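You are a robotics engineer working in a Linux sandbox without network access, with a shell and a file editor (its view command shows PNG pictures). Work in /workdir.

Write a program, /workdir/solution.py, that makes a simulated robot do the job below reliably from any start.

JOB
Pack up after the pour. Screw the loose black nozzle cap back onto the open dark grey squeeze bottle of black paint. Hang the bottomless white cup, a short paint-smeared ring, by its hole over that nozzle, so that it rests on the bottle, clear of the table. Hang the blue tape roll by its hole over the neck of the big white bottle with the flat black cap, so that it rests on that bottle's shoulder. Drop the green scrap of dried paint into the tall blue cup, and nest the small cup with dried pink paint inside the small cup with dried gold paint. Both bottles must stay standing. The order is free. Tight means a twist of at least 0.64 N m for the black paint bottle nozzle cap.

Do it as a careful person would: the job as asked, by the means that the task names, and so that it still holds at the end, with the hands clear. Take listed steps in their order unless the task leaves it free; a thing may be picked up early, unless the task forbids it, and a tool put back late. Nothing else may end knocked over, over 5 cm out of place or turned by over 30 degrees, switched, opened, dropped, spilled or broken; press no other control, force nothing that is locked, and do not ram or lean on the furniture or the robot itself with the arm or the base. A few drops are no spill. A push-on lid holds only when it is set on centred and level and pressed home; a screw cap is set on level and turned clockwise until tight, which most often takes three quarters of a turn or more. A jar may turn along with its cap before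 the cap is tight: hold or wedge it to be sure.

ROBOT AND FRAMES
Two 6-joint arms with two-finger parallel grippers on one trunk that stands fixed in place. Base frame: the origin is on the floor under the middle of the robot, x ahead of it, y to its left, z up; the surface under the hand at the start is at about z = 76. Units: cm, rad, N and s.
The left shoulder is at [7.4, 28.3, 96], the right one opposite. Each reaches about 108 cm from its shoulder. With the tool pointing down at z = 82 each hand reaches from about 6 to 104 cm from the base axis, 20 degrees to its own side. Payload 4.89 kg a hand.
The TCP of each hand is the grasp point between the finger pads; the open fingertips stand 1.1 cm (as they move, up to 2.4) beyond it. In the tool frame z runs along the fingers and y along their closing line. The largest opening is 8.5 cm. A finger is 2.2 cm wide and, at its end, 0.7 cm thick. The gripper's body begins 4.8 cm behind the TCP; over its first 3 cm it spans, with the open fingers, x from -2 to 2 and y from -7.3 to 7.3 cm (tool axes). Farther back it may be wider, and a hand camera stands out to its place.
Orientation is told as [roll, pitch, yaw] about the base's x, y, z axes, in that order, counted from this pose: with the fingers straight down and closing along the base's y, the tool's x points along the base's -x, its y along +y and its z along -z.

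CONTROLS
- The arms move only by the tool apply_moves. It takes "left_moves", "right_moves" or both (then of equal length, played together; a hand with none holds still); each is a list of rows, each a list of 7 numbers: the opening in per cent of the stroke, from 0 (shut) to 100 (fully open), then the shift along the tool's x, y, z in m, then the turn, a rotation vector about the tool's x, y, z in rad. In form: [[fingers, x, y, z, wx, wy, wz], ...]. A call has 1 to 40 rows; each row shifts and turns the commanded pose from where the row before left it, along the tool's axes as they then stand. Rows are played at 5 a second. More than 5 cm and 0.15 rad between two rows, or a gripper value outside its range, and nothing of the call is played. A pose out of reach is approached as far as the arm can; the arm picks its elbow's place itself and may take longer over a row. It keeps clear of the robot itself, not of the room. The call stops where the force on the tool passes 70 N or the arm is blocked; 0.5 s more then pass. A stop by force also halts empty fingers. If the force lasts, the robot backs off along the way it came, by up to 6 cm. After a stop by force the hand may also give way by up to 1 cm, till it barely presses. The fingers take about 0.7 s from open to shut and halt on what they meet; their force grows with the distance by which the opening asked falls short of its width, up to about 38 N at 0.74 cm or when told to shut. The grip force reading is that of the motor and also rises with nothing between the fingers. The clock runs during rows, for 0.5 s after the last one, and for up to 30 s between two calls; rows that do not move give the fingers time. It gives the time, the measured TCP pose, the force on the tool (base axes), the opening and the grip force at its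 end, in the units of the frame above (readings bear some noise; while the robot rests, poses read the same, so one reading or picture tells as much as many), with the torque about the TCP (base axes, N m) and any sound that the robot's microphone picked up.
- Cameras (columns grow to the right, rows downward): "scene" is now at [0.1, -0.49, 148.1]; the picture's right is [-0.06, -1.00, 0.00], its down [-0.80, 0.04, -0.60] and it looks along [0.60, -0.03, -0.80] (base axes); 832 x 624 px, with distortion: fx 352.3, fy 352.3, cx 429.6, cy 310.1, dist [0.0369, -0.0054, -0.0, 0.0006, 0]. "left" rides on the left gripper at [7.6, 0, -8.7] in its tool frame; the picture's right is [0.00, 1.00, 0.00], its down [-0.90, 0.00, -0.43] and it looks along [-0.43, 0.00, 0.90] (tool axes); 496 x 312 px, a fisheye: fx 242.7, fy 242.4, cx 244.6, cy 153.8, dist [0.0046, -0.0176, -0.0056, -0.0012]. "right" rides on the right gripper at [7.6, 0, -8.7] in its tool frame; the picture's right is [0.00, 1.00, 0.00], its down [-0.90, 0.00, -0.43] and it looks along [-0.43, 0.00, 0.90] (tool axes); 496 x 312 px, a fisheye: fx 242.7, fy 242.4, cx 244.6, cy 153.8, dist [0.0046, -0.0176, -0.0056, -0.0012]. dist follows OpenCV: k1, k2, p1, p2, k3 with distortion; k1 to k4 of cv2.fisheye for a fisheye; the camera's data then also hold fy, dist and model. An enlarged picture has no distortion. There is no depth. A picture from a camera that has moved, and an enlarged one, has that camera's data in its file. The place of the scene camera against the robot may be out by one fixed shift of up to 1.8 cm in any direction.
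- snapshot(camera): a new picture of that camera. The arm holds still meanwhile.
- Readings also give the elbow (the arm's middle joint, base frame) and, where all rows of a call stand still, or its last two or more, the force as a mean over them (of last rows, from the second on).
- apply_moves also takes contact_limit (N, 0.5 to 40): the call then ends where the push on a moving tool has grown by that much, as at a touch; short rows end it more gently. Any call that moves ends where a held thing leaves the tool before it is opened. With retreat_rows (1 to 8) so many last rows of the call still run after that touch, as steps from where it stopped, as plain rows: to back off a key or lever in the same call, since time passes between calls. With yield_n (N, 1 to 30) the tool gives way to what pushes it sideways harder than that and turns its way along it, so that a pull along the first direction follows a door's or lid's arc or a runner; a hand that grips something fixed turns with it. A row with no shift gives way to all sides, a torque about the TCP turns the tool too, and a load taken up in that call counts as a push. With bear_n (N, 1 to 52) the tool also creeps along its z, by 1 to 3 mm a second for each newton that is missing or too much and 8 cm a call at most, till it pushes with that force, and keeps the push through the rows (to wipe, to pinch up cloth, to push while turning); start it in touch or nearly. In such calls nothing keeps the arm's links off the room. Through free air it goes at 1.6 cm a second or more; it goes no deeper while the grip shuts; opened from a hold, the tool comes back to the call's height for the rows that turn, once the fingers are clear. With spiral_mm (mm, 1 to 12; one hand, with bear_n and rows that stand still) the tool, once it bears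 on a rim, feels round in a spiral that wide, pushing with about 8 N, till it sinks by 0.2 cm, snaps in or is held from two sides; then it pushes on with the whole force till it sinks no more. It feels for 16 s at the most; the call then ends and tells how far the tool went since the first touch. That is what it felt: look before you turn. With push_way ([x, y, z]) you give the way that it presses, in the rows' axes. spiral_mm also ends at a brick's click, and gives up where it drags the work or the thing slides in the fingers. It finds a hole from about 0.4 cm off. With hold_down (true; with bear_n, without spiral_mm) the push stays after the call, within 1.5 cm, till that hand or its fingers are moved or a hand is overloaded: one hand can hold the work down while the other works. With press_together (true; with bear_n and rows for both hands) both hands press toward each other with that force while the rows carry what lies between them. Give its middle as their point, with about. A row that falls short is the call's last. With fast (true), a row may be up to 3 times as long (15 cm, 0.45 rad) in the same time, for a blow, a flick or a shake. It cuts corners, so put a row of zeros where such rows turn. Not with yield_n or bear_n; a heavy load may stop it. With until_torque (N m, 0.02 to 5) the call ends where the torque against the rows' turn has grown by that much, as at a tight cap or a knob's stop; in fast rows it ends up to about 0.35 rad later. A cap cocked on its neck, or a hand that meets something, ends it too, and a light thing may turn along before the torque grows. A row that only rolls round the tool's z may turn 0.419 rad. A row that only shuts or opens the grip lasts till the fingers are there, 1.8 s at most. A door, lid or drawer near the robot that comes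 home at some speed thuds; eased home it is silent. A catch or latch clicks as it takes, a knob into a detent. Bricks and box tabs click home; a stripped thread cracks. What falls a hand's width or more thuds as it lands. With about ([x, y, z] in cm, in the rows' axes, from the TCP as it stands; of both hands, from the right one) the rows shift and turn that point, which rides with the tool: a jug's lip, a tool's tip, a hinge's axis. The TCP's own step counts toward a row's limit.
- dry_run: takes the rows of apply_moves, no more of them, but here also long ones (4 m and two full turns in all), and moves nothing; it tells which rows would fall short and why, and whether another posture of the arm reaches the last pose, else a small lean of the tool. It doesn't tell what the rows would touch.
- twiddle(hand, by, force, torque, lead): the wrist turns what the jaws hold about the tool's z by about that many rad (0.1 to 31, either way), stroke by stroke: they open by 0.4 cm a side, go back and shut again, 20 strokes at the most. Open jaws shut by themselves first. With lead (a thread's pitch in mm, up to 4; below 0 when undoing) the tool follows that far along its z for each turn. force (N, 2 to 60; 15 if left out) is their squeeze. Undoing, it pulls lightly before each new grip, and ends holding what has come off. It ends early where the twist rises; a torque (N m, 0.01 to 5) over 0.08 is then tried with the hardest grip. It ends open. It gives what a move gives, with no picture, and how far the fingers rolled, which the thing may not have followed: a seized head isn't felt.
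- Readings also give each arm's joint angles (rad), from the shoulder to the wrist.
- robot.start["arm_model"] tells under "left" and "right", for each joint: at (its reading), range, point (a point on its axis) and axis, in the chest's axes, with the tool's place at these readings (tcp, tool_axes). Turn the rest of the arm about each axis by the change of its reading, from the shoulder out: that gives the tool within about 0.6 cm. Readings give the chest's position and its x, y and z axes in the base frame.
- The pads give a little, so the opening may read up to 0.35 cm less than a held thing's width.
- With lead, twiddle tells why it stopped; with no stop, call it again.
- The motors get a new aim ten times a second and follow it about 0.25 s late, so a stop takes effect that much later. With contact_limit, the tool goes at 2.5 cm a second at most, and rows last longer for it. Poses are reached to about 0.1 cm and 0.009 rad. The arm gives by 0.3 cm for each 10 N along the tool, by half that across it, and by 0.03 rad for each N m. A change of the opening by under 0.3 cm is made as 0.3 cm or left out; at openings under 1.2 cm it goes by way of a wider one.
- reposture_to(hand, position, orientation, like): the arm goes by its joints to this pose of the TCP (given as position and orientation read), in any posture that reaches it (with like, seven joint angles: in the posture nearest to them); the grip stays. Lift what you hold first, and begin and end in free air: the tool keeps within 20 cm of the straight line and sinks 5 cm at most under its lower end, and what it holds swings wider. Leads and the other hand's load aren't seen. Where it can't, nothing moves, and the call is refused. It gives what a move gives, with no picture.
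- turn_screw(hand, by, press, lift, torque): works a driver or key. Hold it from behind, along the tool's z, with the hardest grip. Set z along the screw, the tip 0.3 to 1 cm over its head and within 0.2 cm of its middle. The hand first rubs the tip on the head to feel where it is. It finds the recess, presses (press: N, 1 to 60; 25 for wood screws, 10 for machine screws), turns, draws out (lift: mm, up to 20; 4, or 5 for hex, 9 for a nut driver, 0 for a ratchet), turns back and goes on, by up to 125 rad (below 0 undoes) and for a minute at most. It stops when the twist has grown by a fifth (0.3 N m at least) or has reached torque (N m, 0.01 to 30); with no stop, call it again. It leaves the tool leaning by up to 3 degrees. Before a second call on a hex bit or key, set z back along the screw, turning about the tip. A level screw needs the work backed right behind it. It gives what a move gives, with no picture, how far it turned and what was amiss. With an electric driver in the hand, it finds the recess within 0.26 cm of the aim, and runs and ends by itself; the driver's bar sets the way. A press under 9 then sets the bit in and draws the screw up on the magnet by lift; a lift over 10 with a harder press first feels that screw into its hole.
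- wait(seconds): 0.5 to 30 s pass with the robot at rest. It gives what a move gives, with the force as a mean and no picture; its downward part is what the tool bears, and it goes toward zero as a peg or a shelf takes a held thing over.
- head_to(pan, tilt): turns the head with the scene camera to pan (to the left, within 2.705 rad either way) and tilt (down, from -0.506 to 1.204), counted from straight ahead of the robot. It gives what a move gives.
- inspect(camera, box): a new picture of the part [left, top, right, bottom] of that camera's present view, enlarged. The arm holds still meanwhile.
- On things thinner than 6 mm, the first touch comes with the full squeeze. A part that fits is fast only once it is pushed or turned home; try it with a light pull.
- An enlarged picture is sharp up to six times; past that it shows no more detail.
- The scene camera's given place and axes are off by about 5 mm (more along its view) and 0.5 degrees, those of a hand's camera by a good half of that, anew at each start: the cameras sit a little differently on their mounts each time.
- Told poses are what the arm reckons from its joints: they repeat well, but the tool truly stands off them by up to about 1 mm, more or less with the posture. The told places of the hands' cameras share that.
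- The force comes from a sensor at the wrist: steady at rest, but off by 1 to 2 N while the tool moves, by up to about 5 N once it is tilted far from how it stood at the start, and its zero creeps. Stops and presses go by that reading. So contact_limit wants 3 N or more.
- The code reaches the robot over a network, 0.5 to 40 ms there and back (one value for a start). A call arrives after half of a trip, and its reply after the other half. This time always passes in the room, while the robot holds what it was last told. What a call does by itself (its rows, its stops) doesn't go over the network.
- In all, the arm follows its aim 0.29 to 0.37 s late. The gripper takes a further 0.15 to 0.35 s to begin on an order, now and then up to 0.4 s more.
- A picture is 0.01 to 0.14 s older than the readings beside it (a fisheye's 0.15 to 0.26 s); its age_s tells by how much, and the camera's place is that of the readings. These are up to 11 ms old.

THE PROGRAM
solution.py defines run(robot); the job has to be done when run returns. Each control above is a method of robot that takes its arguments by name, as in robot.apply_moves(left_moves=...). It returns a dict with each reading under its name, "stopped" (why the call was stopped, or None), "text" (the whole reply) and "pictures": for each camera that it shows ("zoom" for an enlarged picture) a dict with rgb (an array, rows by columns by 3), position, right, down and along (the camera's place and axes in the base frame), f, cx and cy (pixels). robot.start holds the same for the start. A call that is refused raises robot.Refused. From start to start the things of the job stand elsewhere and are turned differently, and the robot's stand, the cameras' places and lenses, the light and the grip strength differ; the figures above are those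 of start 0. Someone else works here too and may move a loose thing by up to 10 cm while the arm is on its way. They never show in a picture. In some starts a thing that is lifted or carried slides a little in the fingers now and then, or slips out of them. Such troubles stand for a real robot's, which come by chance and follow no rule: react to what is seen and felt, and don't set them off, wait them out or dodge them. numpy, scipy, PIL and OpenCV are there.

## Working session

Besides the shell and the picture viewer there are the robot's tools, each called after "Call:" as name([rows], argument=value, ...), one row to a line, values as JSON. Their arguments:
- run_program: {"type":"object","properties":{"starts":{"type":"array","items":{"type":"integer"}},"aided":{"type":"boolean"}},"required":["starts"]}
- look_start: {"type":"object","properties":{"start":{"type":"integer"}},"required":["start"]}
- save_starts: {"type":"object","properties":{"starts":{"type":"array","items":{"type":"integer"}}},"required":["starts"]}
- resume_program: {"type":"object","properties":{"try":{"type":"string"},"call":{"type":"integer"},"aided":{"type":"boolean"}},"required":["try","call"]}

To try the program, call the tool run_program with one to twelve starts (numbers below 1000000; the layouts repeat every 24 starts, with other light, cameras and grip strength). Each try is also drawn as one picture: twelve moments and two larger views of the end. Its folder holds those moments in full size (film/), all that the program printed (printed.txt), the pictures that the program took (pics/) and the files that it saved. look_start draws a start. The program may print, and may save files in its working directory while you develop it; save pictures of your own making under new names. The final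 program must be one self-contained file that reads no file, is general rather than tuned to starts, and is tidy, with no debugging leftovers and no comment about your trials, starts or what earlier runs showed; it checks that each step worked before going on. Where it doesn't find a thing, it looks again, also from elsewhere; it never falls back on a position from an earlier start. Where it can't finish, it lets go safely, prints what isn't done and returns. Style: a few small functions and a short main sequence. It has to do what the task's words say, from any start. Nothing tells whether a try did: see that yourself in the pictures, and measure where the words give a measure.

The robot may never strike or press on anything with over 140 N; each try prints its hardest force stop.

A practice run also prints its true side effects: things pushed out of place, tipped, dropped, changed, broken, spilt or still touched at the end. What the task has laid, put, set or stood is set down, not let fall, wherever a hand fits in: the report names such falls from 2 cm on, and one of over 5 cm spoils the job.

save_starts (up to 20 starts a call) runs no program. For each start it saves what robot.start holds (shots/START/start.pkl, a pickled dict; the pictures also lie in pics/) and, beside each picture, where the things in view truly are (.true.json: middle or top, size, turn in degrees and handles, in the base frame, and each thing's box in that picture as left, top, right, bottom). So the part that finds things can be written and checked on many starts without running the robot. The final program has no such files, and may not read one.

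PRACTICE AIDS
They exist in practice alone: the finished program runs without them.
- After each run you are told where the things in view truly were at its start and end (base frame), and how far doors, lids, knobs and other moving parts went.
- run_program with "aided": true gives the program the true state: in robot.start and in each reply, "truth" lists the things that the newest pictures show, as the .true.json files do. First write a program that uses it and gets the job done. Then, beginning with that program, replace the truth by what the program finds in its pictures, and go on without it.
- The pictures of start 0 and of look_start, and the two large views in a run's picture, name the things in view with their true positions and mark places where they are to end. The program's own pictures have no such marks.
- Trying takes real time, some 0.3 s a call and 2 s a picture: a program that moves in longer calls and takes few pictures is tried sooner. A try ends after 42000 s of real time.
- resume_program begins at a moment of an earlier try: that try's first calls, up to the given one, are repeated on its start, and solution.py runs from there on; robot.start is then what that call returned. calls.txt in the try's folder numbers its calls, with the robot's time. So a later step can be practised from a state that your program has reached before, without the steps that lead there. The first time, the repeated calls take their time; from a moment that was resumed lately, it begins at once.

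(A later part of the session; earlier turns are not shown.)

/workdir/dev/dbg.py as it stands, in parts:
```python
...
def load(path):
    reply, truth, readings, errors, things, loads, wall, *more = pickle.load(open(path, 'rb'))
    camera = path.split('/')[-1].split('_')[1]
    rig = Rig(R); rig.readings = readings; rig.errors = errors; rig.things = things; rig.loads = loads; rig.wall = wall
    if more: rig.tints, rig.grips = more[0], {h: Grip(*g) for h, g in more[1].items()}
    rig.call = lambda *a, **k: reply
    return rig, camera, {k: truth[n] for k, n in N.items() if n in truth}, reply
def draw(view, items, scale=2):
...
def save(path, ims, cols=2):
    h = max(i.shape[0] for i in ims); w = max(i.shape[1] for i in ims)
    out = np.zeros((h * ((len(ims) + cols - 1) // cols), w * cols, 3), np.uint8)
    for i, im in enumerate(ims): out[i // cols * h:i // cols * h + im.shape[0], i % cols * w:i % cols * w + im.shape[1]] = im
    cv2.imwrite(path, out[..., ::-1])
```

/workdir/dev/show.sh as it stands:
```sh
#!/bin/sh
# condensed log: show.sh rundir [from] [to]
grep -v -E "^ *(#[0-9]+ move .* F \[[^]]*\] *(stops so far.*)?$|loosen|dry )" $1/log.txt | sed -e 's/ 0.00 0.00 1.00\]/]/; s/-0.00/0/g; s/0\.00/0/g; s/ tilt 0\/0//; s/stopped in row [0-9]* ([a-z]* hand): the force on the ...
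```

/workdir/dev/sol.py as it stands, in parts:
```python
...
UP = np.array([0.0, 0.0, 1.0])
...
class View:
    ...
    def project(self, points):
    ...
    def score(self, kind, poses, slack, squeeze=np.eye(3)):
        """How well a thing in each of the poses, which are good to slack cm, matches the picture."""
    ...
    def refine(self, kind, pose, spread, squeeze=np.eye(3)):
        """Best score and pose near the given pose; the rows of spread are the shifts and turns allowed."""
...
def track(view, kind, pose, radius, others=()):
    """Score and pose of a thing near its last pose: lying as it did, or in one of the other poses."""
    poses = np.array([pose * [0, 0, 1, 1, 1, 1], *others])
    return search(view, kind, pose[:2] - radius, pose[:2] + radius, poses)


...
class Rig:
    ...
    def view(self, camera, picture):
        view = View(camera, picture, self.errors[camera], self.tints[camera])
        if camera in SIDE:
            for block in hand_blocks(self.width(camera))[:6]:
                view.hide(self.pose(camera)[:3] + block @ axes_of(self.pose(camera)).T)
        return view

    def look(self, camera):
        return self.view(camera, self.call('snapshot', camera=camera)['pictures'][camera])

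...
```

Call:
run_program(starts=[34,35,36,37,38,39,40,41,42,43,44,45], aided=true)

```text
start 34: the program ran to its end; ended at 318 s after 177 calls; force stops 0; side effects: none; picture: runs/024_start34/film.png
truly, at the start (base frame, cm): black paint bottle middle [50.0, 5.0, 86.4], turned -90.0 degrees; bottomless plastic cup middle [95.0, 5.0, 86.8], turned -90.0 degrees; masking tape middle [45.0, -32.0, 77.2], turned -90.0 degrees; bottle of titanium white acrylic middle [52.0, -15.0, 88.4], turned -90.0 degrees; dried paint skin middle [38.9, 16.9, 76.6], turned 0.0 degrees; blue rinsing cup middle [52.0, 20.0, 81.5], turned -90.0 degrees; used cup with dried pink paint middle [39.0, -3.0, 79.0], turned -90.0 degrees; used cup with dried gold paint middle [39.0, -17.0, 79.0], turned -90.0 degrees; titanium white acrylic cap middle [52.0, -15.0, 100.3], turned -90.0 degrees; black paint bottle nozzle cap middle [49.0, 33.0, 78.3], turned -90.0 degrees
truly, at the end (base frame, cm): black paint bottle middle [50.2, 5.0, 86.4], turned -105.0 degrees; bottomless plastic cup middle [50.2, 5.0, 96.1], turned -119.0 degrees; masking tape middle [52.0, -15.0, 97.9], turned -60.0 degrees; bottle of titanium white acrylic middle [52.0, -15.0, 88.4], turned -90.0 degrees; dried paint skin middle [50.5, 20.2, 78.7], turned 71.0 degrees; blue rinsing cup middle [52.0, 20.0, 81.5], turned -90.0 degrees; used cup with dried pink paint middle [38.8, -17.1, 81.2], turned -106.0 degrees; used cup with dried gold paint middle [38.8, -17.1, 79.0], turned -89.0 degrees; titanium white acrylic cap middle [52.0, -15.0, 100.3], turned -90.0 degrees
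truly, parts that move: paint spinner turns from 0 (shut) to 360 (open) degrees: -0 at the start, -0 to -0 on the way, -0 at the end
Trouble with the scrap: stopped in row 2 (left hand): the held thing left the tool; the commanded pose is now the measured one.
All done.

start 35: the program ran to its end; ended at 306 s after 165 calls; force stops 0; side effects: none; picture: runs/024_start35/film.png
truly, at the start (base frame, cm): black paint bottle middle [50.0, 0.0, 86.4], turned -90.0 degrees; bottomless plastic cup middle [95.0, 0.0, 86.8], turned -90.0 degrees; masking tape middle [45.0, -37.0, 77.2], turned -90.0 degrees; bottle of titanium white acrylic middle [52.0, -20.0, 88.4], turned -90.0 degrees; dried paint skin middle [38.9, 11.9, 76.6], turned 0.0 degrees; blue rinsing cup middle [52.0, 15.0, 81.5], turned -90.0 degrees; used cup with dried pink paint middle [39.0, -8.0, 79.0], turned -90.0 degrees; used cup with dried gold paint middle [39.0, -22.0, 79.0], turned -90.0 degrees; titanium white acrylic cap middle [52.0, -20.0, 100.3], turned -90.0 degrees
truly, at the end (base frame, cm): black paint bottle middle [50.2, 0.2, 86.4], turned -98.0 degrees; bottomless plastic cup middle [50.1, 0.2, 96.0], turned -69.0 degrees; masking tape middle [52.0, -20.0, 98.2], turned -74.0 degrees; bottle of titanium white acrylic middle [52.0, -20.0, 88.4], turned -90.0 degrees; blue rinsing cup middle [52.0, 15.0, 81.5], turned -90.0 degrees; used cup with dried pink paint middle [38.7, -22.0, 81.2], turned -106.0 degrees; used cup with dried gold paint middle [38.7, -22.0, 79.0], turned -90.0 degrees; titanium white acrylic cap middle [52.0, -20.0, 100.3], turned -90.0 degrees
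truly, parts that move: paint spinner turns from 0 (shut) to 360 (open) degrees: -0 at the start, -0 to -0 on the way, 0 at the end
Trouble with the ring: lost sight of the ring.
All done.

start 36: the program ran to its end; ended at 280 s after 151 calls; force stops 0; side effects: none; picture: runs/024_start36/film.png
truly, at the start (base frame, cm): black paint bottle middle [50.0, 10.0, 86.4], turned -90.0 degrees; bottomless plastic cup middle [95.0, 10.0, 86.8], turned -90.0 degrees; masking tape middle [45.0, -27.0, 77.2], turned -90.0 degrees; bottle of titanium white acrylic middle [52.0, -10.0, 88.4], turned -90.0 degrees; dried paint skin middle [38.9, 21.9, 76.6], turned 0.0 degrees; blue rinsing cup middle [52.0, 25.0, 81.5], turned -90.0 degrees; used cup with dried pink paint middle [39.0, 2.0, 79.0], turned -90.0 degrees; used cup with dried gold paint middle [39.0, -12.0, 79.0], turned -90.0 degrees; titanium white acrylic cap middle [52.0, -10.0, 100.3], turned -90.0 degrees
truly, at the end (base frame, cm): black paint bottle middle [50.0, 9.9, 86.4], turned -91.0 degrees; bottomless plastic cup middle [50.0, 9.9, 96.0], turned -91.0 degrees; masking tape middle [52.1, -10.0, 98.2], turned -74.0 degrees; bottle of titanium white acrylic middle [52.0, -10.0, 88.4], turned -90.0 degrees; dried paint skin middle [52.0, 25.0, 77.0], turned 88.0 degrees; blue rinsing cup middle [52.0, 25.0, 81.5], turned -90.0 degrees; used cup with dried pink paint middle [39.1, -12.1, 81.2], turned -105.0 degrees; used cup with dried gold paint middle [39.1, -12.1, 79.0], turned -89.0 degrees
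truly, parts that move: paint spinner turns from 0 (shut) to 360 (open) degrees: -0 at the start, -0 to -0 on the way, 0 at the end
All done.

start 37: the program ran to its end; ended at 292 s after 162 calls; force stops 0; side effects: none; picture: runs/024_start37/film.png
truly, at the start (base frame, cm): black paint bottle middle [45.0, 0.0, 86.4], turned -90.0 degrees; bottomless plastic cup middle [90.0, 0.0, 86.8], turned -90.0 degrees; masking tape middle [40.0, -37.0, 77.2], turned -90.0 degrees; bottle of titanium white acrylic middle [47.0, -20.0, 88.4], turned -90.0 degrees; dried paint skin middle [33.9, 11.9, 76.6], turned 0.0 degrees; blue rinsing cup middle [47.0, 15.0, 81.5], turned -90.0 degrees; used cup with dried pink paint middle [34.0, -8.0, 79.0], turned -90.0 degrees; used cup with dried gold paint middle [34.0, -22.0, 79.0], turned -90.0 degrees; titanium white acrylic cap middle [47.0, -20.0, 100.3], turned -90.0 degrees; black paint bottle nozzle cap middle [44.0, 28.0, 78.3], turned -90.0 degrees
truly, at the end (base frame, cm): black paint bottle middle [44.9, 0.1, 86.4], turned -90.0 degrees; bottomless plastic cup middle [44.9, 0.1, 96.1], turned -109.0 degrees; masking tape middle [47.0, -20.0, 98.2], turned -75.0 degrees; bottle of titanium white acrylic middle [47.0, -20.0, 88.4], turned -90.0 degrees; dried paint skin middle [47.4, 14.7, 77.0], turned 77.0 degrees; blue rinsing cup middle [47.0, 15.0, 81.5], turned -90.0 degrees; used cup with dried pink paint middle [33.9, -21.9, 81.1], turned -89.0 degrees; used cup with dried gold paint middle [33.9, -21.9, 79.0], turned -91.0 degrees; titanium white acrylic cap middle [47.0, -20.0, 100.3], turned -90.0 degrees; white mixing cup middle [65.0, -66.0, 80.8], turned -90.0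 degrees
truly, parts that move: paint spinner turns from 0 (shut) to 360 (open) degrees: -0 at the start, -0 to -0 on the way, -0 at the end
All done.

start 38: the program ran to its end; ended at 295 s after 158 calls; force stops 0; side effects: none; picture: runs/024_start38/film.png
truly, at the start (base frame, cm): black paint bottle middle [40.0, 10.0, 86.4], turned -90.0 degrees; bottomless plastic cup middle [85.0, 10.0, 86.8], turned -90.0 degrees; masking tape middle [35.0, -27.0, 77.2], turned -90.0 degrees; bottle of titanium white acrylic middle [42.0, -10.0, 88.4], turned -90.0 degrees; dried paint skin middle [28.9, 21.9, 76.6], turned 0.0 degrees; blue rinsing cup middle [42.0, 25.0, 81.5], turned -90.0 degrees; used cup with dried pink paint middle [29.0, 2.0, 79.0], turned -90.0 degrees; used cup with dried gold paint middle [29.0, -12.0, 79.0], turned -90.0 degrees; titanium white acrylic cap middle [42.0, -10.0, 100.3], turned -90.0 degrees
truly, at the end (base frame, cm): black paint bottle middle [40.0, 9.9, 86.4], turned -90.0 degrees; bottomless plastic cup middle [40.0, 9.9, 96.0], turned -69.0 degrees; masking tape middle [42.0, -10.0, 98.1], turned -72.0 degrees; bottle of titanium white acrylic middle [42.0, -10.0, 88.4], turned -90.0 degrees; dried paint skin middle [42.0, 25.0, 77.0], turned 89.0 degrees; blue rinsing cup middle [42.0, 25.0, 81.5], turned -90.0 degrees; used cup with dried pink paint middle [29.0, -11.8, 81.2], turned -105.0 degrees; used cup with dried gold paint middle [29.0, -11.8, 79.0], turned -89.0 degrees; white mixing cup middle [60.0, -56.0, 80.8], turned -90.0 degrees; titanium white acrylic cap middle [42.0, -10.0, 100.3], turned -90.0 degrees; wooden stir stick middle [58.0, -67.0, 76.1], turned -8.0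 degrees
truly, parts that move: paint spinner turns from 0 (shut) to 360 (open) degrees: -0 at the start, -0 to -0 on the way, 0 at the end
All done.

start 39: the program ran to its end; ended at 278 s after 151 calls; force stops 0; side effects: none; picture: runs/024_start39/film.png
truly, at the start (base frame, cm): black paint bottle middle [50.0, -5.0, 86.4], turned -90.0 degrees; bottomless plastic cup middle [95.0, -5.0, 86.8], turned -90.0 degrees; masking tape middle [45.0, -42.0, 77.2], turned -90.0 degrees; bottle of titanium white acrylic middle [52.0, -25.0, 88.4], turned -90.0 degrees; dried paint skin middle [38.9, 6.9, 76.6], turned 0.0 degrees; blue rinsing cup middle [52.0, 10.0, 81.5], turned -90.0 degrees; used cup with dried pink paint middle [39.0, -13.0, 79.0], turned -90.0 degrees; used cup with dried gold paint middle [39.0, -27.0, 79.0], turned -90.0 degrees; titanium white acrylic cap middle [52.0, -25.0, 100.3], turned -90.0 degrees
truly, at the end (base frame, cm): black paint bottle middle [50.3, -4.9, 86.4], turned -104.0 degrees; bottomless plastic cup middle [50.3, -4.9, 96.0], turned -79.0 degrees; masking tape middle [52.0, -25.0, 97.9], turned -60.0 degrees; bottle of titanium white acrylic middle [52.0, -25.0, 88.4], turned -90.0 degrees; dried paint skin middle [52.0, 10.0, 77.0], turned 65.0 degrees; blue rinsing cup middle [52.0, 10.0, 81.5], turned -90.0 degrees; used cup with dried pink paint middle [39.0, -27.0, 81.1], turned -120.0 degrees; used cup with dried gold paint middle [39.0, -27.0, 79.0], turned -90.0 degrees; titanium white acrylic cap middle [52.0, -25.0, 100.3], turned -90.0 degrees
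truly, parts that move: paint spinner turns from 0 (shut) to 360 (open) degrees: -0 at the start, -0 to -0 on the way, -0 at the end
All done.

start 40: the program ran to its end; ended at 299 s after 152 calls; force stops 0; side effects: none; picture: runs/024_start40/film.png
truly, at the start (base frame, cm): black paint bottle middle [50.0, 5.0, 86.4], turned -90.0 degrees; bottomless plastic cup middle [95.0, 5.0, 86.8], turned -90.0 degrees; masking tape middle [45.0, -32.0, 77.2], turned -90.0 degrees; bottle of titanium white acrylic middle [52.0, -15.0, 88.4], turned -90.0 degrees; dried paint skin middle [38.9, 16.9, 76.6], turned 0.0 degrees; blue rinsing cup middle [52.0, 20.0, 81.5], turned -90.0 degrees; used cup with dried pink paint middle [39.0, -3.0, 79.0], turned -90.0 degrees; used cup with dried gold paint middle [39.0, -17.0, 79.0], turned -90.0 degrees; titanium white acrylic cap middle [52.0, -15.0, 100.3], turned -90.0 degrees; black paint bottle nozzle cap middle [49.0, 33.0, 78.3], turned -90.0 degrees
truly, at the end (base frame, cm): black paint bottle middle [50.3, 5.1, 86.4], turned -104.0 degrees; bottomless plastic cup middle [50.3, 5.1, 96.0], turned -109.0 degrees; masking tape middle [52.0, -15.0, 97.9], turned -60.0 degrees; bottle of titanium white acrylic middle [52.0, -15.0, 88.4], turned -90.0 degrees; dried paint skin middle [52.3, 19.7, 77.0], turned 79.0 degrees; blue rinsing cup middle [52.0, 20.0, 81.5], turned -90.0 degrees; used cup with dried pink paint middle [38.6, -17.0, 81.1], turned -111.0 degrees; used cup with dried gold paint middle [38.6, -17.0, 79.0], turned -90.0 degrees; titanium white acrylic cap middle [52.0, -15.0, 100.3], turned -90.0 degrees
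truly, parts that move: paint spinner turns from 0 (shut) to 360 (open) degrees: -0 at the start, -0 to -0 on the way, 0 at the end
All done.

start 41: the program ran to its end; ended at 380 s after 245 calls; force stops 0; side effects: open cup tipped; picture: runs/024_start41/film.png
truly, at the start (base frame, cm): black paint bottle middle [45.0, 15.0, 86.4], turned -90.0 degrees; bottomless plastic cup middle [90.0, 15.0, 86.8], turned -90.0 degrees; masking tape middle [40.0, -22.0, 77.2], turned -90.0 degrees; bottle of titanium white acrylic middle [47.0, -5.0, 88.4], turned -90.0 degrees; dried paint skin middle [33.9, 26.9, 76.6], turned 0.0 degrees; blue rinsing cup middle [47.0, 30.0, 81.5], turned -90.0 degrees; used cup with dried pink paint middle [34.0, 7.0, 79.0], turned -90.0 degrees; used cup with dried gold paint middle [34.0, -7.0, 79.0], turned -90.0 degrees; titanium white acrylic cap middle [47.0, -5.0, 100.3], turned -90.0 degrees; black paint bottle nozzle cap middle [44.0, 43.0, 78.3], turned -90.0 degrees
truly, at the end (base frame, cm): black paint bottle middle [44.9, 15.0, 86.4], turned -89.0 degrees; bottomless plastic cup middle [52.5, 13.7, 77.9], turned -9.0 degrees; masking tape middle [47.0, -5.0, 98.2], turned -75.0 degrees; bottle of titanium white acrylic middle [47.0, -5.0, 88.4], turned -90.0 degrees; blue rinsing cup middle [47.0, 30.0, 81.5], turned -90.0 degrees; used cup with dried pink paint middle [34.0, -7.0, 81.1], turned -88.0 degrees; used cup with dried gold paint middle [34.0, -7.0, 79.0], turned -90.0 degrees; black paint bottle nozzle cap middle [44.9, 15.0, 97.9], turned -22.0 degrees; white mixing cup middle [65.0, -51.0, 80.8], turned -90.0 degrees
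truly, parts that move: paint spinner turns from 0 (shut) to 360 (open) degrees: -0 at the start, -0 to -0 on the way, -0 at the end
Trouble with the ring: stopped in row 15 (left hand): the held thing left the tool; the commanded pose is now the measured one.
Trouble with the ring: no hand has room or reach.
Trouble with the ring: no hand has room or reach.
Trouble with the ring: no hand has room or reach.
Trouble with the ring: no hand has room or reach.
Trouble with the ring: lost sight of the ring.
Trouble with the ring: no hand has room or reach.
Trouble with the ring: could not get round the ring.
Trouble with the ring: no hand has room or reach.
Not done: ring

start 42: the program ran to its end; ended at 471 s after 270 calls; force stops 8, the hardest at 162 N; side effects: black bottle was pushed out of place; picture: runs/024_start42/film.png
truly, at the start (base frame, cm): black paint bottle middle [50.0, 10.0, 86.4], turned -90.0 degrees; bottomless plastic cup middle [95.0, 10.0, 86.8], turned -90.0 degrees; masking tape middle [45.0, -27.0, 77.2], turned -90.0 degrees; bottle of titanium white acrylic middle [52.0, -10.0, 88.4], turned -90.0 degrees; dried paint skin middle [38.9, 21.9, 76.6], turned 0.0 degrees; blue rinsing cup middle [52.0, 25.0, 81.5], turned -90.0 degrees; used cup with dried pink paint middle [39.0, 2.0, 79.0], turned -90.0 degrees; used cup with dried gold paint middle [39.0, -12.0, 79.0], turned -90.0 degrees; titanium white acrylic cap middle [52.0, -10.0, 100.3], turned -90.0 degrees; black paint bottle nozzle cap middle [49.0, 38.0, 78.3], turned -90.0 degrees
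truly, at the end (base frame, cm): black paint bottle middle [46.3, 41.9, 86.4], turned -141.0 degrees; bottomless plastic cup middle [95.0, 10.0, 86.8], turned -90.0 degrees; masking tape middle [52.1, -10.0, 98.2], turned -75.0 degrees; bottle of titanium white acrylic middle [52.0, -10.0, 88.4], turned -90.0 degrees; blue rinsing cup middle [52.0, 24.9, 81.5], turned -90.0 degrees; used cup with dried pink paint middle [38.9, -11.9, 81.2], turned -105.0 degrees; used cup with dried gold paint middle [38.9, -11.9, 79.0], turned -90.0 degrees; black paint bottle nozzle cap middle [46.3, 41.9, 97.9], turned -76.0 degrees
truly, parts that move: paint spinner turns from 0 (shut) to 360 (open) degrees: -0 at the start, -0 to -0 on the way, -0 at the end
Trouble with the cap: lost sight of the black.
Trouble with the load of the left hand: stopped in row 5 (left hand): the held thing left the tool; the commanded pose is now the measured one.
Trouble with the cap: stopped in row 16 (left hand): the force on the tool passed its limit at 92 N (the readings are from after the stop); the commanded pose is now the measured one.
Trouble with the load of the left hand: stopped in row 7 (left hand): the force on the tool passed its limit at 81 N (the readings are from after the stop); the commanded pose is now the measured one.
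Trouble with the cap: stopped in row 13 (left hand): the force on the tool passed its limit at 162 N (the readings are from after the stop); the commanded pose is now the measured one.
Trouble with the cap: stopped in row 13 (left hand): the force on the tool passed its limit at 118 N (the readings are from after the stop); the commanded pose is now the measured one.
Trouble with the cap: stopped in row 14 (left hand): the force on the tool passed its limit at 105 N (the readings are from after the stop); the commanded pose is now the measured one.
Trouble with the cap: stopped in row 13 (left hand): the force on the tool passed its limit at 95 N (the readings are from after the stop); the commanded pose is now the measured one.
Trouble with the cap: stopped in row 13 (left hand): the force on the tool passed its limit at 140 N (the readings are from after the stop); the commanded pose is now the measured one.
Trouble with the cap: stopped in row 13 (left hand): the force on the tool passed its limit at 88 N (the readings are from after the stop); the commanded pose is now the measured one.
Not done: cap, ring

start 43: the program ran to its end; ended at 281 s after 152 calls; force stops 0; side effects: none; picture: runs/024_start43/film.png
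truly, at the start (base frame, cm): black paint bottle middle [45.0, 10.0, 86.4], turned -90.0 degrees; bottomless plastic cup middle [90.0, 10.0, 86.8], turned -90.0 degrees; masking tape middle [40.0, -27.0, 77.2], turned -90.0 degrees; bottle of titanium white acrylic middle [47.0, -10.0, 88.4], turned -90.0 degrees; dried paint skin middle [33.9, 21.9, 76.6], turned 0.0 degrees; blue rinsing cup middle [47.0, 25.0, 81.5], turned -90.0 degrees; used cup with dried pink paint middle [34.0, 2.0, 79.0], turned -90.0 degrees; used cup with dried gold paint middle [34.0, -12.0, 79.0], turned -90.0 degrees; titanium white acrylic cap middle [47.0, -10.0, 100.3], turned -90.0 degrees; black paint bottle nozzle cap middle [44.0, 38.0, 78.3], turned -90.0 degrees
truly, at the end (base frame, cm): black paint bottle middle [45.0, 10.0, 86.4], turned -90.0 degrees; bottomless plastic cup middle [45.0, 10.0, 96.0], turned -144.0 degrees; masking tape middle [47.0, -10.0, 98.2], turned -76.0 degrees; bottle of titanium white acrylic middle [47.0, -10.0, 88.4], turned -90.0 degrees; dried paint skin middle [47.2, 24.9, 77.0], turned 90.0 degrees; blue rinsing cup middle [47.0, 25.0, 81.5], turned -90.0 degrees; used cup with dried pink paint middle [33.9, -11.9, 81.1], turned -89.0 degrees; used cup with dried gold paint middle [33.9, -12.0, 79.0], turned -90.0 degrees; white mixing cup middle [65.0, -56.0, 80.8], turned -90.0 degrees; titanium white acrylic cap middle [47.0, -10.0, 100.3], turned -90.0 degrees
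truly, parts that move: paint spinner turns from 0 (shut) to 360 (open) degrees: -0 at the start, -0 to -0 on the way, -0 at the end
All done.

start 44: the program ran to its end; ended at 298 s after 152 calls; force stops 0; side effects: none; picture: runs/024_start44/film.png
truly, at the start (base frame, cm): black paint bottle middle [45.0, 0.0, 86.4], turned -90.0 degrees; bottomless plastic cup middle [90.0, 0.0, 86.8], turned -90.0 degrees; masking tape middle [40.0, -37.0, 77.2], turned -90.0 degrees; bottle of titanium white acrylic middle [47.0, -20.0, 88.4], turned -90.0 degrees; dried paint skin middle [33.9, 11.9, 76.6], turned 0.0 degrees; blue rinsing cup middle [47.0, 15.0, 81.5], turned -90.0 degrees; used cup with dried pink paint middle [34.0, -8.0, 79.0], turned -90.0 degrees; used cup with dried gold paint middle [34.0, -22.0, 79.0], turned -90.0 degrees; titanium white acrylic cap middle [47.0, -20.0, 100.3], turned -90.0 degrees
truly, at the end (base frame, cm): black paint bottle middle [45.3, 0.1, 86.4], turned -106.0 degrees; bottomless plastic cup middle [45.3, 0.1, 96.1], turned -107.0 degrees; masking tape middle [47.0, -20.0, 98.2], turned -74.0 degrees; bottle of titanium white acrylic middle [47.0, -20.0, 88.4], turned -90.0 degrees; dried paint skin middle [47.1, 15.0, 77.0], turned 73.0 degrees; blue rinsing cup middle [47.0, 15.1, 81.5], turned -90.0 degrees; used cup with dried pink paint middle [33.8, -22.0, 81.2], turned -106.0 degrees; used cup with dried gold paint middle [33.8, -22.0, 79.0], turned -90.0 degrees; titanium white acrylic cap middle [47.0, -20.0, 100.3], turned -90.0 degrees; white mixing cup middle [65.0, -66.0, 80.8], turned -90.0 degrees
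truly, parts that move: paint spinner turns from 0 (shut) to 360 (open) degrees: -0 at the start, -0 to -0 on the way, 0 at the end
All done.

start 45: the program ran to its end; ended at 289 s after 165 calls; force stops 0; side effects: none; picture: runs/024_start45/film.png
truly, at the start (base frame, cm): black paint bottle middle [45.0, 10.0, 86.4], turned -90.0 degrees; bottomless plastic cup middle [90.0, 10.0, 86.8], turned -90.0 degrees; masking tape middle [40.0, -27.0, 77.2], turned -90.0 degrees; bottle of titanium white acrylic middle [47.0, -10.0, 88.4], turned -90.0 degrees; dried paint skin middle [33.9, 21.9, 76.6], turned 0.0 degrees; blue rinsing cup middle [47.0, 25.0, 81.5], turned -90.0 degrees; used cup with dried pink paint middle [34.0, 2.0, 79.0], turned -90.0 degrees; used cup with dried gold paint middle [34.0, -12.0, 79.0], turned -90.0 degrees; titanium white acrylic cap middle [47.0, -10.0, 100.3], turned -90.0 degrees; black paint bottle nozzle cap middle [44.0, 38.0, 78.3], turned -90.0 degrees
truly, at the end (base frame, cm): black paint bottle middle [45.1, 10.0, 86.4], turned -90.0 degrees; bottomless plastic cup middle [45.1, 10.0, 96.0], turned -131.0 degrees; masking tape middle [47.0, -10.0, 98.2], turned -76.0 degrees; bottle of titanium white acrylic middle [47.0, -10.0, 88.4], turned -90.0 degrees; dried paint skin middle [47.3, 24.9, 77.0], turned 94.0 degrees; blue rinsing cup middle [47.0, 25.0, 81.5], turned -90.0 degrees; used cup with dried pink paint middle [33.8, -12.1, 81.1], turned -96.0 degrees; used cup with dried gold paint middle [33.8, -12.1, 79.0], turned -90.0 degrees; white mixing cup middle [65.0, -56.0, 80.8], turned -90.0 degrees; titanium white acrylic cap middle [47.0, -10.0, 100.3], turned -90.0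 degrees
truly, parts that move: paint spinner turns from 0 (shut) to 360 (open) degrees: -0 at the start, -0 to -0 on the way, -0 at the end
All done.
```

```bash
cd /workdir && python3 dev/story.py 'runs/024_*' | grep -v "^==" | cut -c1-420; sh dev/show.sh runs/024_start42 1 900 | sed -n '/^bring (cap/,/^bring (scrap/p' | head -110
```

```text
   scrap#59 !stopped in row 2 (left hand): held~s now the measured one put_down#72 @(-10.8,24.1,76.6,t0) deliver#96 OK
   ring#129 !lost sight of ring @(45.5,-6.1,86.8,t0) deliver#154 OK
   ring#135 deliver#146 !stopped in row 15 (left hand): hel~s now the measured one @(7.6,-1.3,77.9,t180) !no hand has room or reach nudge#154 !no hand has room or reach @(7.6,-1.3,77.9,t180) !no hand has room or reach nudge#159 !no hand has room or reach @(7.6,-1.3,77.9,t180) !no hand has room or reach nudge#164 !no hand has room or reach @(7.6,-1.3,77.9,t180) !no hand has room or reach nudge#169 !no hand has room or
   cap#20 screw_on#21 deliver#40 screw_on#59 deliver#88 !lost sight of black put_down#93 !stopped in row 5 (left hand): held~s now the measured one screw_on#101 !no hand has room or reach put_down#129 !stopped in row 16 (left hand): for~s now the measured one put_down#133 !stopped in row 7 (left hand): forc~s now the measured one @(0.0,0.0,97.9,t0)WRONG[1.27 3.28 -19.37]t91 !stopped in row 13 (left hand): for~s now t
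bring (cap) #20 t=39
  survey ((cap)) #20 t=39
    hunt cap (0.58,[49.08 38.17 78.20]) ERR [0.08 0.17 -0.10]
    TRUE cap rel -1.0 28.0 z 78.3 tilt 0 found ERR [0.08 0.17 -0.10]
  screw_on () #21 t=39
    approach (black,(right),(-65,-55)) #21 t=39
      choose (right,[49.48 9.44 88.54 0 -1.13 0.79]) room [1.18] wall 62.00
      track black 1 (0.44,[50.02 9.99 86.40]) ERR [0.02 -0.01 0]
      track black 1 (0.40,[50.09 10.04 86.40]) ERR [0.09 0.04 0]
      track black 11 (0.37,[50.12 10.06 86.40]) ERR [0.12 0.06 0]
      track black 1 (0.35,[49.85 9.78 86.40]) ERR [-0.15 -0.22 0]
      track black 11 (0.30,[49.91 9.82 86.40]) ERR [-0.09 -0.18 0]
      -> right
    #30 fingers right [49.31 9.26 88.57 -0.01 -1.14 0.79] w 7.19 40.5 F [-1.5, 0.7, -2.4] 
    pick (cap,(left),(0)) #30 t=60
      approach (cap,(left),(0)) #30 t=60
        choose (left,[49.08 38.17 78.28 0 0 0.26]) room [2.20] wall 62.00
        track cap 1 (0.61,[49.02 37.85 78.20]) ERR [0.02 -0.15 -0.10]
        track cap 1 (0.61,[49.01 37.87 78.20]) ERR [0.01 -0.13 -0.10]
        track cap 1 (0.51,[49.05 37.88 78.20]) ERR [0.05 -0.12 -0.10]
        -> left
      #39 fingers left [49.07 37.85 78.22 0 0 0.26] w 4.99 40.1 F [-0.1, -0.4, 0.6] 
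      -> left
    deliver (left) #40 t=73
      choose (left,[49.86 9.74 98.02 0 0 -0.26]) room [7.63] wall 62.00
      see_load (left) #42 t=78
        held [0.06 -0.09 -0.11 0 0.01 -1.00] ERR [-0.03 -0.05 0.09]
      track black 1 (0.54,[49.98 9.88 86.40]) ERR [-0.02 -0.12 0]
      #46 move left [50.03 10 98.07 0 0 -0.26] w 4.99 39.7 F [0.8, -0.8, 0.5] TOUCH
      let_go (left) #46 t=84
        #47 fingers left [50.02 9.99 98.06 0 0 -0.26] w 6.49 0.0 F [0.3, -0.4, 0.2] 
    #51 screw_on left [50.02 9.93 97.91 0 0 -0.53] w 7.44 0.1 F [0.6, -0.2, -0.4] the twist at the wrist rose to the torque asked for fingers rolled: 4.259 strokes: 4 sto
    #52 fingers left [50.02 9.93 97.91 0 0 -0.53] w 8.51 0.1 F [0.3, -0.2, -0.4] 
    #55 fingers right [49.31 9.25 88.56 -0.01 -1.13 0.79] w 8.51 0.0 F [-2.3, 0.3, -2.4] 
  arrived (cap) #57 t=137
    track cap 0.45 (0.36,[48.61 9.82 98.00]) ERR [-1.39 -0.18 0.10]
    -> False
  screw_on () #59 t=137
    approach (black,(right),(-65,-55)) #59 t=137
      choose (right,[49.47 9.37 88.54 0 -1.13 0.79]) room [1.18] wall 62.00
      track black 1 (0.32,[49.37 9.51 86.40]) ERR [-0.63 -0.49 0]
      track black 11 (0.34,[49.58 9.62 86.40]) ERR [-0.42 -0.38 0]
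      track black 1 (0.46,[50.06 9.97 86.40]) ERR [0.06 -0.03 0]
      choose (right,[49.55 9.46 88.54 0 -1.13 0.79]) room [1.18] wall 62.00
      track black 1 (0.32,[49.92 9.93 86.40]) ERR [-0.08 -0.07 0]
      track black 11 (0.31,[49.91 9.93 86.40]) ERR [-0.09 -0.07 0]
      track black 1 (0.46,[50.25 10.30 86.40]) ERR [0.25 0.30 0]
      track black 1 (0.36,[50.04 9.99 86.40]) ERR [0.04 -0.01 0]
      track black 11 (0.25,[49.92 9.81 86.40]) ERR [-0.08 -0.19 0]
      -> right
    #74 fingers right [49.50 9.51 88.52 0.01 -1.14 0.78] w 7.19 40.8 F [-2.1, 0.7, -2.7] 
    pick (cap,(left),(0)) #74 t=158
      approach (cap,(left),(0)) #74 t=158
        choose (left,[48.61 9.82 98.08 0 0 -0.52]) room [7.88] wall 62.00
        track cap 1 (0.45,[49.91 10.05 98.00]) ERR [-0.09 0.05 0.10]
        choose (left,[49.91 10.05 98.08 0 0 -0.26]) room [7.68] wall 62.00
        track cap 1 (0.25,[49.90 10.04 98.00]) ERR [-0.10 0.04 0.10]
        track cap 11 (0.48,[49.90 10.01 98.00]) ERR [-0.10 0.01 0.10]
        track cap 1 (0.40,[49.82 10.10 98.00]) ERR [-0.18 0.10 0.10]
        track cap 11 (0.50,[49.83 9.96 98.00]) ERR [-0.17 -0.04 0.10]
        track cap 1 (0.61,[49.86 9.95 98.00]) ERR [-0.14 -0.05 0.10]
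        -> left
      #87 fingers left [49.90 9.99 98.16 0 -0.01 -0.26] w 5.08 41.0 F [-0.4, 0.6, 2.8] 
      -> left
    deliver (left) #88 t=176
      choose (left,[50.08 10.02 98.16 0 -0.01 -0.26]) room [7.78] wall 62.00
      see_load (left) #90 t=178
        held [0.18 -0.01 0.18 -0.06 0.01 -1.00] ERR [-0.49 0.03 0.18] tilt 4/9
      track black 1 (0.09,[50.19 8.35 86.40]) ERR [-0.81 -1.15 -8.10] tilt 0/10
      track black 11 (0.16,[53.67 6.36 86.40]) ERR [2.67 -3.14 -8.10] tilt 0/10
      !! deliver Trouble('lost sight of the black')
    !! screw_on Trouble('lost sight of the black')
  free_hands () #91 t=178
    put_down (left) #93 t=181
      choose (left,[51.17 42.00 78.41 0 -0.06 0]) room [5.86] wall 62.00
      #95 move left [60.38 19.90 111.43 0.01 -0.03 -0.18] w 0.0 19.9 F [0.1, 0.0, -0.1] stopped in row 5 (left hand): the held thing left the tool;  stopped in row 5 (lef
      !! put_down Trouble('stopped in row 5 (left hand): the held thing left the tool; the commanded pose is now the measured one')
    #97 fingers right [49.49 9.46 88.60 0.01 -1.14 0.78] w 8.51 0.1 F [-2.7, -0.3, -0.6]  heard: thud
  arrived (cap) #99 t=197
    track cap 0.45 (0.27,[48.21 8.82 98.00]) ERR [-0.69 -0.28 0.10]
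    track cap 2 (0.52,[48.68 8.96 98.00]) ERR [-0.22 -0.14 0.10]
    -> False
  screw_on () #101 t=197
    approach (black,(right),(-65,-55)) #101 t=197
      choose (right,[49.53 9.48 88.54 0 -1.13 0.79]) room [1.18] wall 62.00
      track black 1 (0.32,[48.25 8.60 86.40]) ERR [-0.65 -0.50 0]
      track black 11 (0.30,[48.28 8.60 86.40]) ERR [-0.62 -0.50 0]
      choose (right,[47.73 8.09 88.54 0 -1.13 0.79]) room [1.18] wall 62.00
      track black 1 (0.32,[48.19 8.55 86.40]) ERR [-0.71 -0.55 0]
      track black 11 (0.28,[48.54 8.86 86.40]) ERR [-0.36 -0.24 0]
      track black 1 (0.42,[48.89 9.09 86.40]) ERR [-0.01 -0.01 0]
      choose (right,[48.38 8.58 88.54 0 -1.13 0.79]) room [1.18] wall 62.00
      track black 1 (0.31,[51.59 10.92 86.40]) ERR [2.69 1.82 0]
      track black 11 (0.34,[48.39 8.70 86.40]) ERR [-0.51 -0.40 0]
      !! approach Cramped('no hand has room or reach')
    !! screw_on Cramped('no hand has room or reach')
  free_hands () #115 t=213
    #117 fingers right [41.98 2.25 92.73 -0.01 -1.13 0.80] w 8.51 0.1 F [-2.4, -0.5, -1.9] 
  pick (cap) #119 t=225
    approach (cap,(left,right),(-60,-45,-37,-30,-22,-15,0,15)) #119 t=225
      choose (left,[48.68 8.96 98.08 0 0 0.52]) room [0.50] wall 62.00
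      track cap 1 (0.54,[48.88 8.96 98.00]) ERR [-0.02 -0.14 0.10]
      track cap 1 (0.48,[48.77 8.94 98.00]) ERR [-0.13 -0.16 0.10]
      track cap 1 (0.45,[48.82 8.95 98.00]) ERR [-0.08 -0.15 0.10]
      -> left
    #128 fingers left [48.79 8.97 98.16 0.01 0 0.52] w 5.04 40.3 F [-0.2, 0.3, -0.1] 
    -> left
  put_down (left) #129 t=240
    choose (left,[46.98 38.95 78.37 0 0 0]) room [3.75] wall 62.00
    #131 move left [47.40 39.11 96.78 -0.01 -0.01 0] w 5.04 40.0 F [-1.0, -1.2, 5.1] stopped in row 16 (left hand): the force on the tool passed 
```

View /workdir/runs/024_start42/film.png

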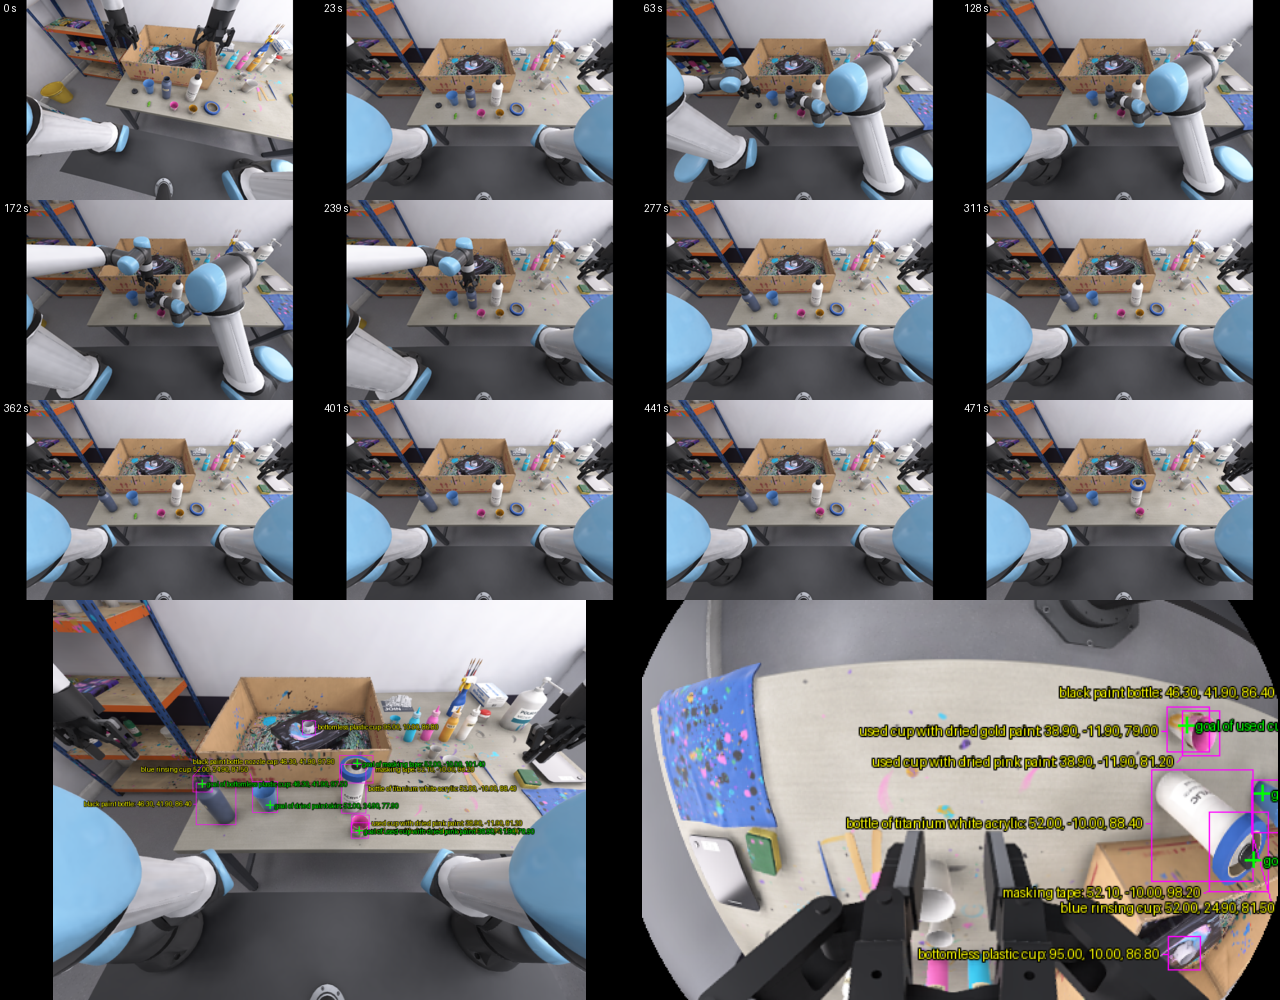

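```bash
cd /workdir && grep -E "fingers .* w |TOUCH|changed|limit" runs/023_start33/log.txt | awk '{n=substr($1,2)+0; if (n>235 && n<396) print}' | cut -c1-150 | head -12; cat > dev/v1.py <<'E'
import sys; sys.path.insert(0,'/workdir/dev')
from dbg import *
ims=[]
f=sorted(glob.glob('/workdir/runs/024_start42/c*_scene_arrived.pkl'))[0]
rig,cam,T,reply=load(f); v=rig.view('scene',reply['pictures']['zoom'])
p=np.r_[T['cap']['centre'][:2],98,UP]
for i in range(4): print(track(v,'cap',np.r_[rig.things['black'][:2],98,UP],0.45))
print(v.score('cap',p[None],0.05), v.refine('cap',p,np.diag([.1,.1,.1,0,0,0])))
u,w=map(int,v.project(p[:3])); c=lambda im: im[max(w*3-250,0):w*3+250,u*3-250:u*3+250]
ims=[c(draw(v,[],3)),c(draw(v,[('cap',p,(255,0,0))],3)),c(draw(v,[('cap',np.r_[48.61,9.82,98,UP],(0,255,0))],3))]
save('/workdir/pics/a.png',ims,3)
E
python3 dev/v1.py; grep -h -A1 "arrived (cap)" runs/02[04]_*/log.txt | grep -o "track cap 0.45.*" | awk '{print $4,$11,$12}' | tr '\n' ';'
```

```text
    #248 fingers right [43.04 4.04 79.65 0.00 -0.27 0.46] w 5.68 0.2 F [0.9, 0.0, 0.2] stopped in row 2 (right hand): the held thing left the tool; he
    #250 fingers right [43.04 4.03 79.67 0.00 -0.27 0.46] w 7.68 0.1 F [0.8, 0.0, 0.2] 
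    #292 fingers right [40.22 3.80 89.05 0.00 -0.26 0.58] w 8.52 0.0 F [0.7, -0.2, 1.1] 
    #306 fingers right [40.87 3.12 89.26 0.00 -0.27 0.46] w 8.52 0.0 F [0.4, -0.6, 0.9] 
    #346 fingers right [40.77 2.84 87.70 0.00 -0.38 0.45] w 8.52 0.1 F [1.2, -0.4, 0.2] 
    #391 fingers right [40.29 3.04 88.13 0.00 -0.26 0.43] w 8.52 0.1 F [1.5, -0.5, -0.2] 
(np.float64(0.5225591659545898), array([49.77460247,  9.80270702, 98.        ,  0.        ,  0.        ,
        1.        ]))
(np.float64(0.5227341055870056), array([49.77454015,  9.80276795, 98.        ,  0.        ,  0.        ,
        1.        ]))
(np.float64(0.5227509140968323), array([49.774571  ,  9.80276628, 98.        ,  0.        ,  0.        ,
        1.        ]))
(np.float64(0.5226011276245117), array([49.77456893,  9.8024983 , 98.        ,  0.        ,  0.        ,
        1.        ]))
[0.20733012] (np.float64(0.5240101218223572), array([49.61865473,  9.77444271, 98.16885003,  0.        ,  0.        ,
        1.        ]))
(0.50,[39.87 [-0.23 -0.05;(0.16,[48.82 [-0.18 -27.98;(0.53,[49.69 [-0.31 -0.01;(0.45,[49.33 [-0.57 0.02;(0.52,[45.00 [-0.20 -0.12;(0.54,[49.73 [-0.27 -0.03;(0.53,[44.61 [-0.29 0.01;(0.54,[44.91 [-0.19 -0.15;(0.53,[44.46 [-0.34 -0.14;(0.08,[43.91 [-10.29 -25.03;(0.56,[54.86 [-0.24 -0.16;(0.43,[39.51 [-0.39 -0.10;(0.52,[49.88 [-0.32 -0.15;(0.53,[49.93 [-0.27 -0.06;(0.52,[49.85 [-0.15 -0.08;(0.52,[44.64 [-0.36 -0.01;(0.40,[39.49 [-0.51 -0.12;(0.52,[50.03 [-0.17 -0.14;(0.52,[50.04 [-0.26 -0.20;(0.53,[44.74 [-0.16 -0.07;(0.36,[48.61 [-1.39 -0.18;(0.27,[48.21 [-0.69 -0.28;(0,None)  ;(0,None)  ;(0,None)  ;(0,None)  ;(0,None)  ;(0,None)  ;(0,None)  ;(0.53,[44.69 [-0.31 -0.11;(0.52,[44.95 [-0.35 0.04;(0.50,[44.76 [-0.34 -0.10;
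```

View /workdir/pics/a.png

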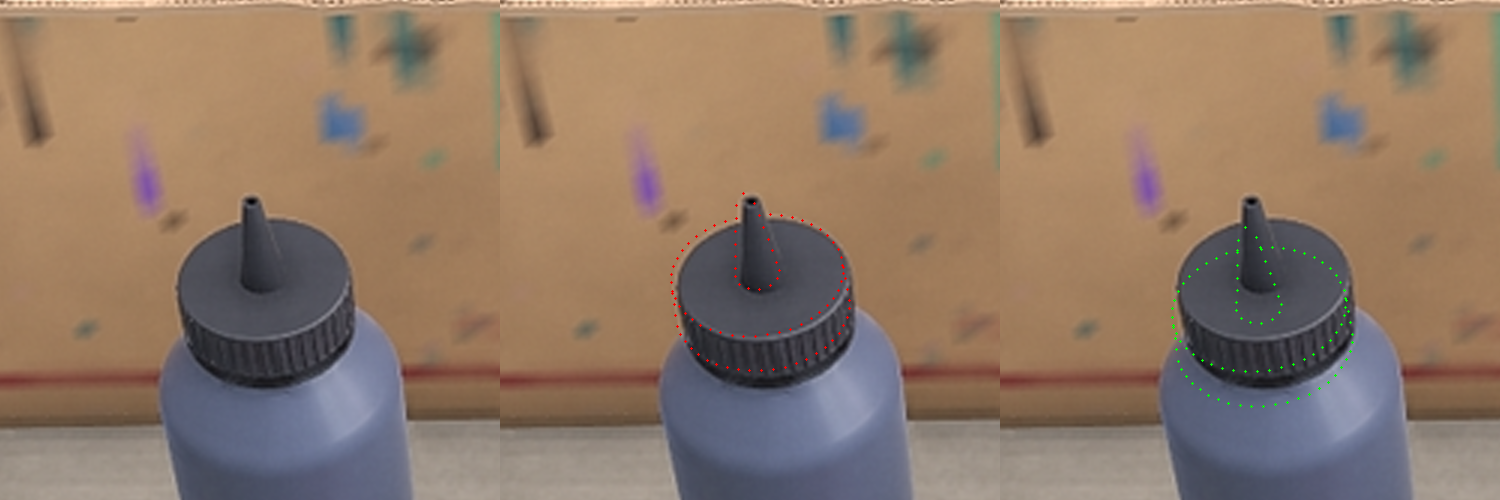

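```bash
cd /workdir && sed -n '/#245 move/,/#262/p' runs/023_start33/log.txt | grep -v -E "loosen|dry " | cut -c1-200 | head -24; for d in runs/02[234]_*; do sed -n '/^bring (pink/,/^bring (tape/p' $d/log.txt | grep -E "^    #[0-9]+ fingers.* w [56]" | awk '{printf "%s/%s ", $11,$12}'; done; cat > dev/v1.py <<'E'
import sys; sys.path.insert(0,'/workdir/dev')
from dbg import *
ims=[]
for f in sorted(glob.glob('/workdir/runs/023_start33/c*_approach.pkl')):
    n=int(f.split('/')[-1][1:4])
    if n in (176,220,246) or 265<n<282:
        rig,cam,T,reply=load(f); v=rig.look(cam); im=v.picture['rgb'].copy(); cv2.putText(im,str(n),(5,20),0,.6,(255,0,0),2); ims.append(im)
save('/workdir/pics/a.png',ims[:6],3)
E
python3 dev/v1.py
```

```text
      #245 move right [43.13 3.89 79.65 -0.00 -0.25 0.46] w 8.52 0.0 F [0.3, -0.2, 1.0] 
      track pink 1.5 (0.23,[41.15 3.04 78.55 0.90 0.40 0.16]) ERR [-0.05 -0.06 0.05] tilt 81/81
      #247 move right [43.09 4.07 79.65 0.00 -0.27 0.46] w 8.52 0.1 F [0.5, 0.1, 0.6] 
      -> right
    #248 fingers right [43.04 4.04 79.65 0.00 -0.27 0.46] w 5.68 0.2 F [0.9, 0.0, 0.2] stopped in row 2 (right hand): the held thing left the tool; heard: crack stopped in row 2 (right hand): the held
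    !! pick Trouble('the fingers missed the pink')
  free_hands () #248 t=467
    #250 fingers right [43.04 4.03 79.67 0.00 -0.27 0.46] w 7.68 0.1 F [0.8, 0.0, 0.2] 
    #251 move right [41.14 3.07 87.33 0.00 -0.27 0.46] w 7.68 0.1 F [0.6, -0.4, 0.5] 
    #252 move right [40.01 -51.97 114.06 0.00 0.00 0.00] w 7.68 0.0 F [0.2, 0.6, 0.2] 
  arrived (pink) #252 t=480
    #254 move right [43.91 -12.13 94.94 -0.00 0.00 0.00] w 8.52 0.1 F [0.1, 0.1, 0.4] 
    track pink 0.8 (0,None) 
    track pink 2 (0.08,[40.75 -11.38 84.30 0.87 0.00 0.50]) ERR [-0.45 -14.48 5.80] tilt 60/81
    -> False
  survey ((pink)) #255 t=484
    #256 move right [40.02 -51.99 114.04 0.00 0.00 0.00] w 8.52 0.0 F [0.3, 0.4, 0.1] 
    hunt pink (0.40,[41.43 3.47 78.97 0.00 -0.00 -1.00]) ERR [0.23 0.37 0.47] tilt 180/81
    track pink 1.5 (0.36,[40.91 3.23 78.63 0.88 0.44 0.16]) ERR [-0.29 0.13 0.13] tilt 81/81
    confirm pink (0.36,[40.91 3.23 78.63 0.88 0.44 0.16]) ERR [-0.29 0.13 0.13] tilt 81/81
    TRUE pink rel -8.8 -6.9 z 78.5 tilt 81 found ERR [-0.29 0.13 0.13] tilt 81/81
  pick (pink) #258 t=489
    approach (pink,(left,right),(-60,-45,-37,-30,-22,-15,0,15)) #258 t=489
      choose (right,[42.94 4.24 79.36 0.00 -0.26 0.46]) room [2.17] wall 62.12
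5.93/10.5 5.92/11.4 5.92/8.4 5.62/0.0 5.96/7.7 5.96/8.3 5.68/0.1 5.92/7.7 5.93/9.8 5.59/0.1 5.88/10.5 5.55/0.0 5.91/8.3 5.59/0.0 5.93/10.6 5.59/0.1 5.93/10.2 5.89/7.2 5.92/9.6 5.61/0.0 5.92/9.3 5.96/9.2 5.96/9.9 5.96/9.5 5.92/8.0 5.92/9.3 5.92/10.0 5.84/9.8 5.64/0.1 5.92/10.8 5.92/10.5 5.88/8.9 5.68/0.2 5.89/11.3 5.93/9.0 5.92/8.8 5.88/10.2 5.92/10.4 5.87/11.2 5.91/9.2 5.98/8.2 5.92/9.9 5.95/7.5 5.97/8.5 5.92/8.3 
```

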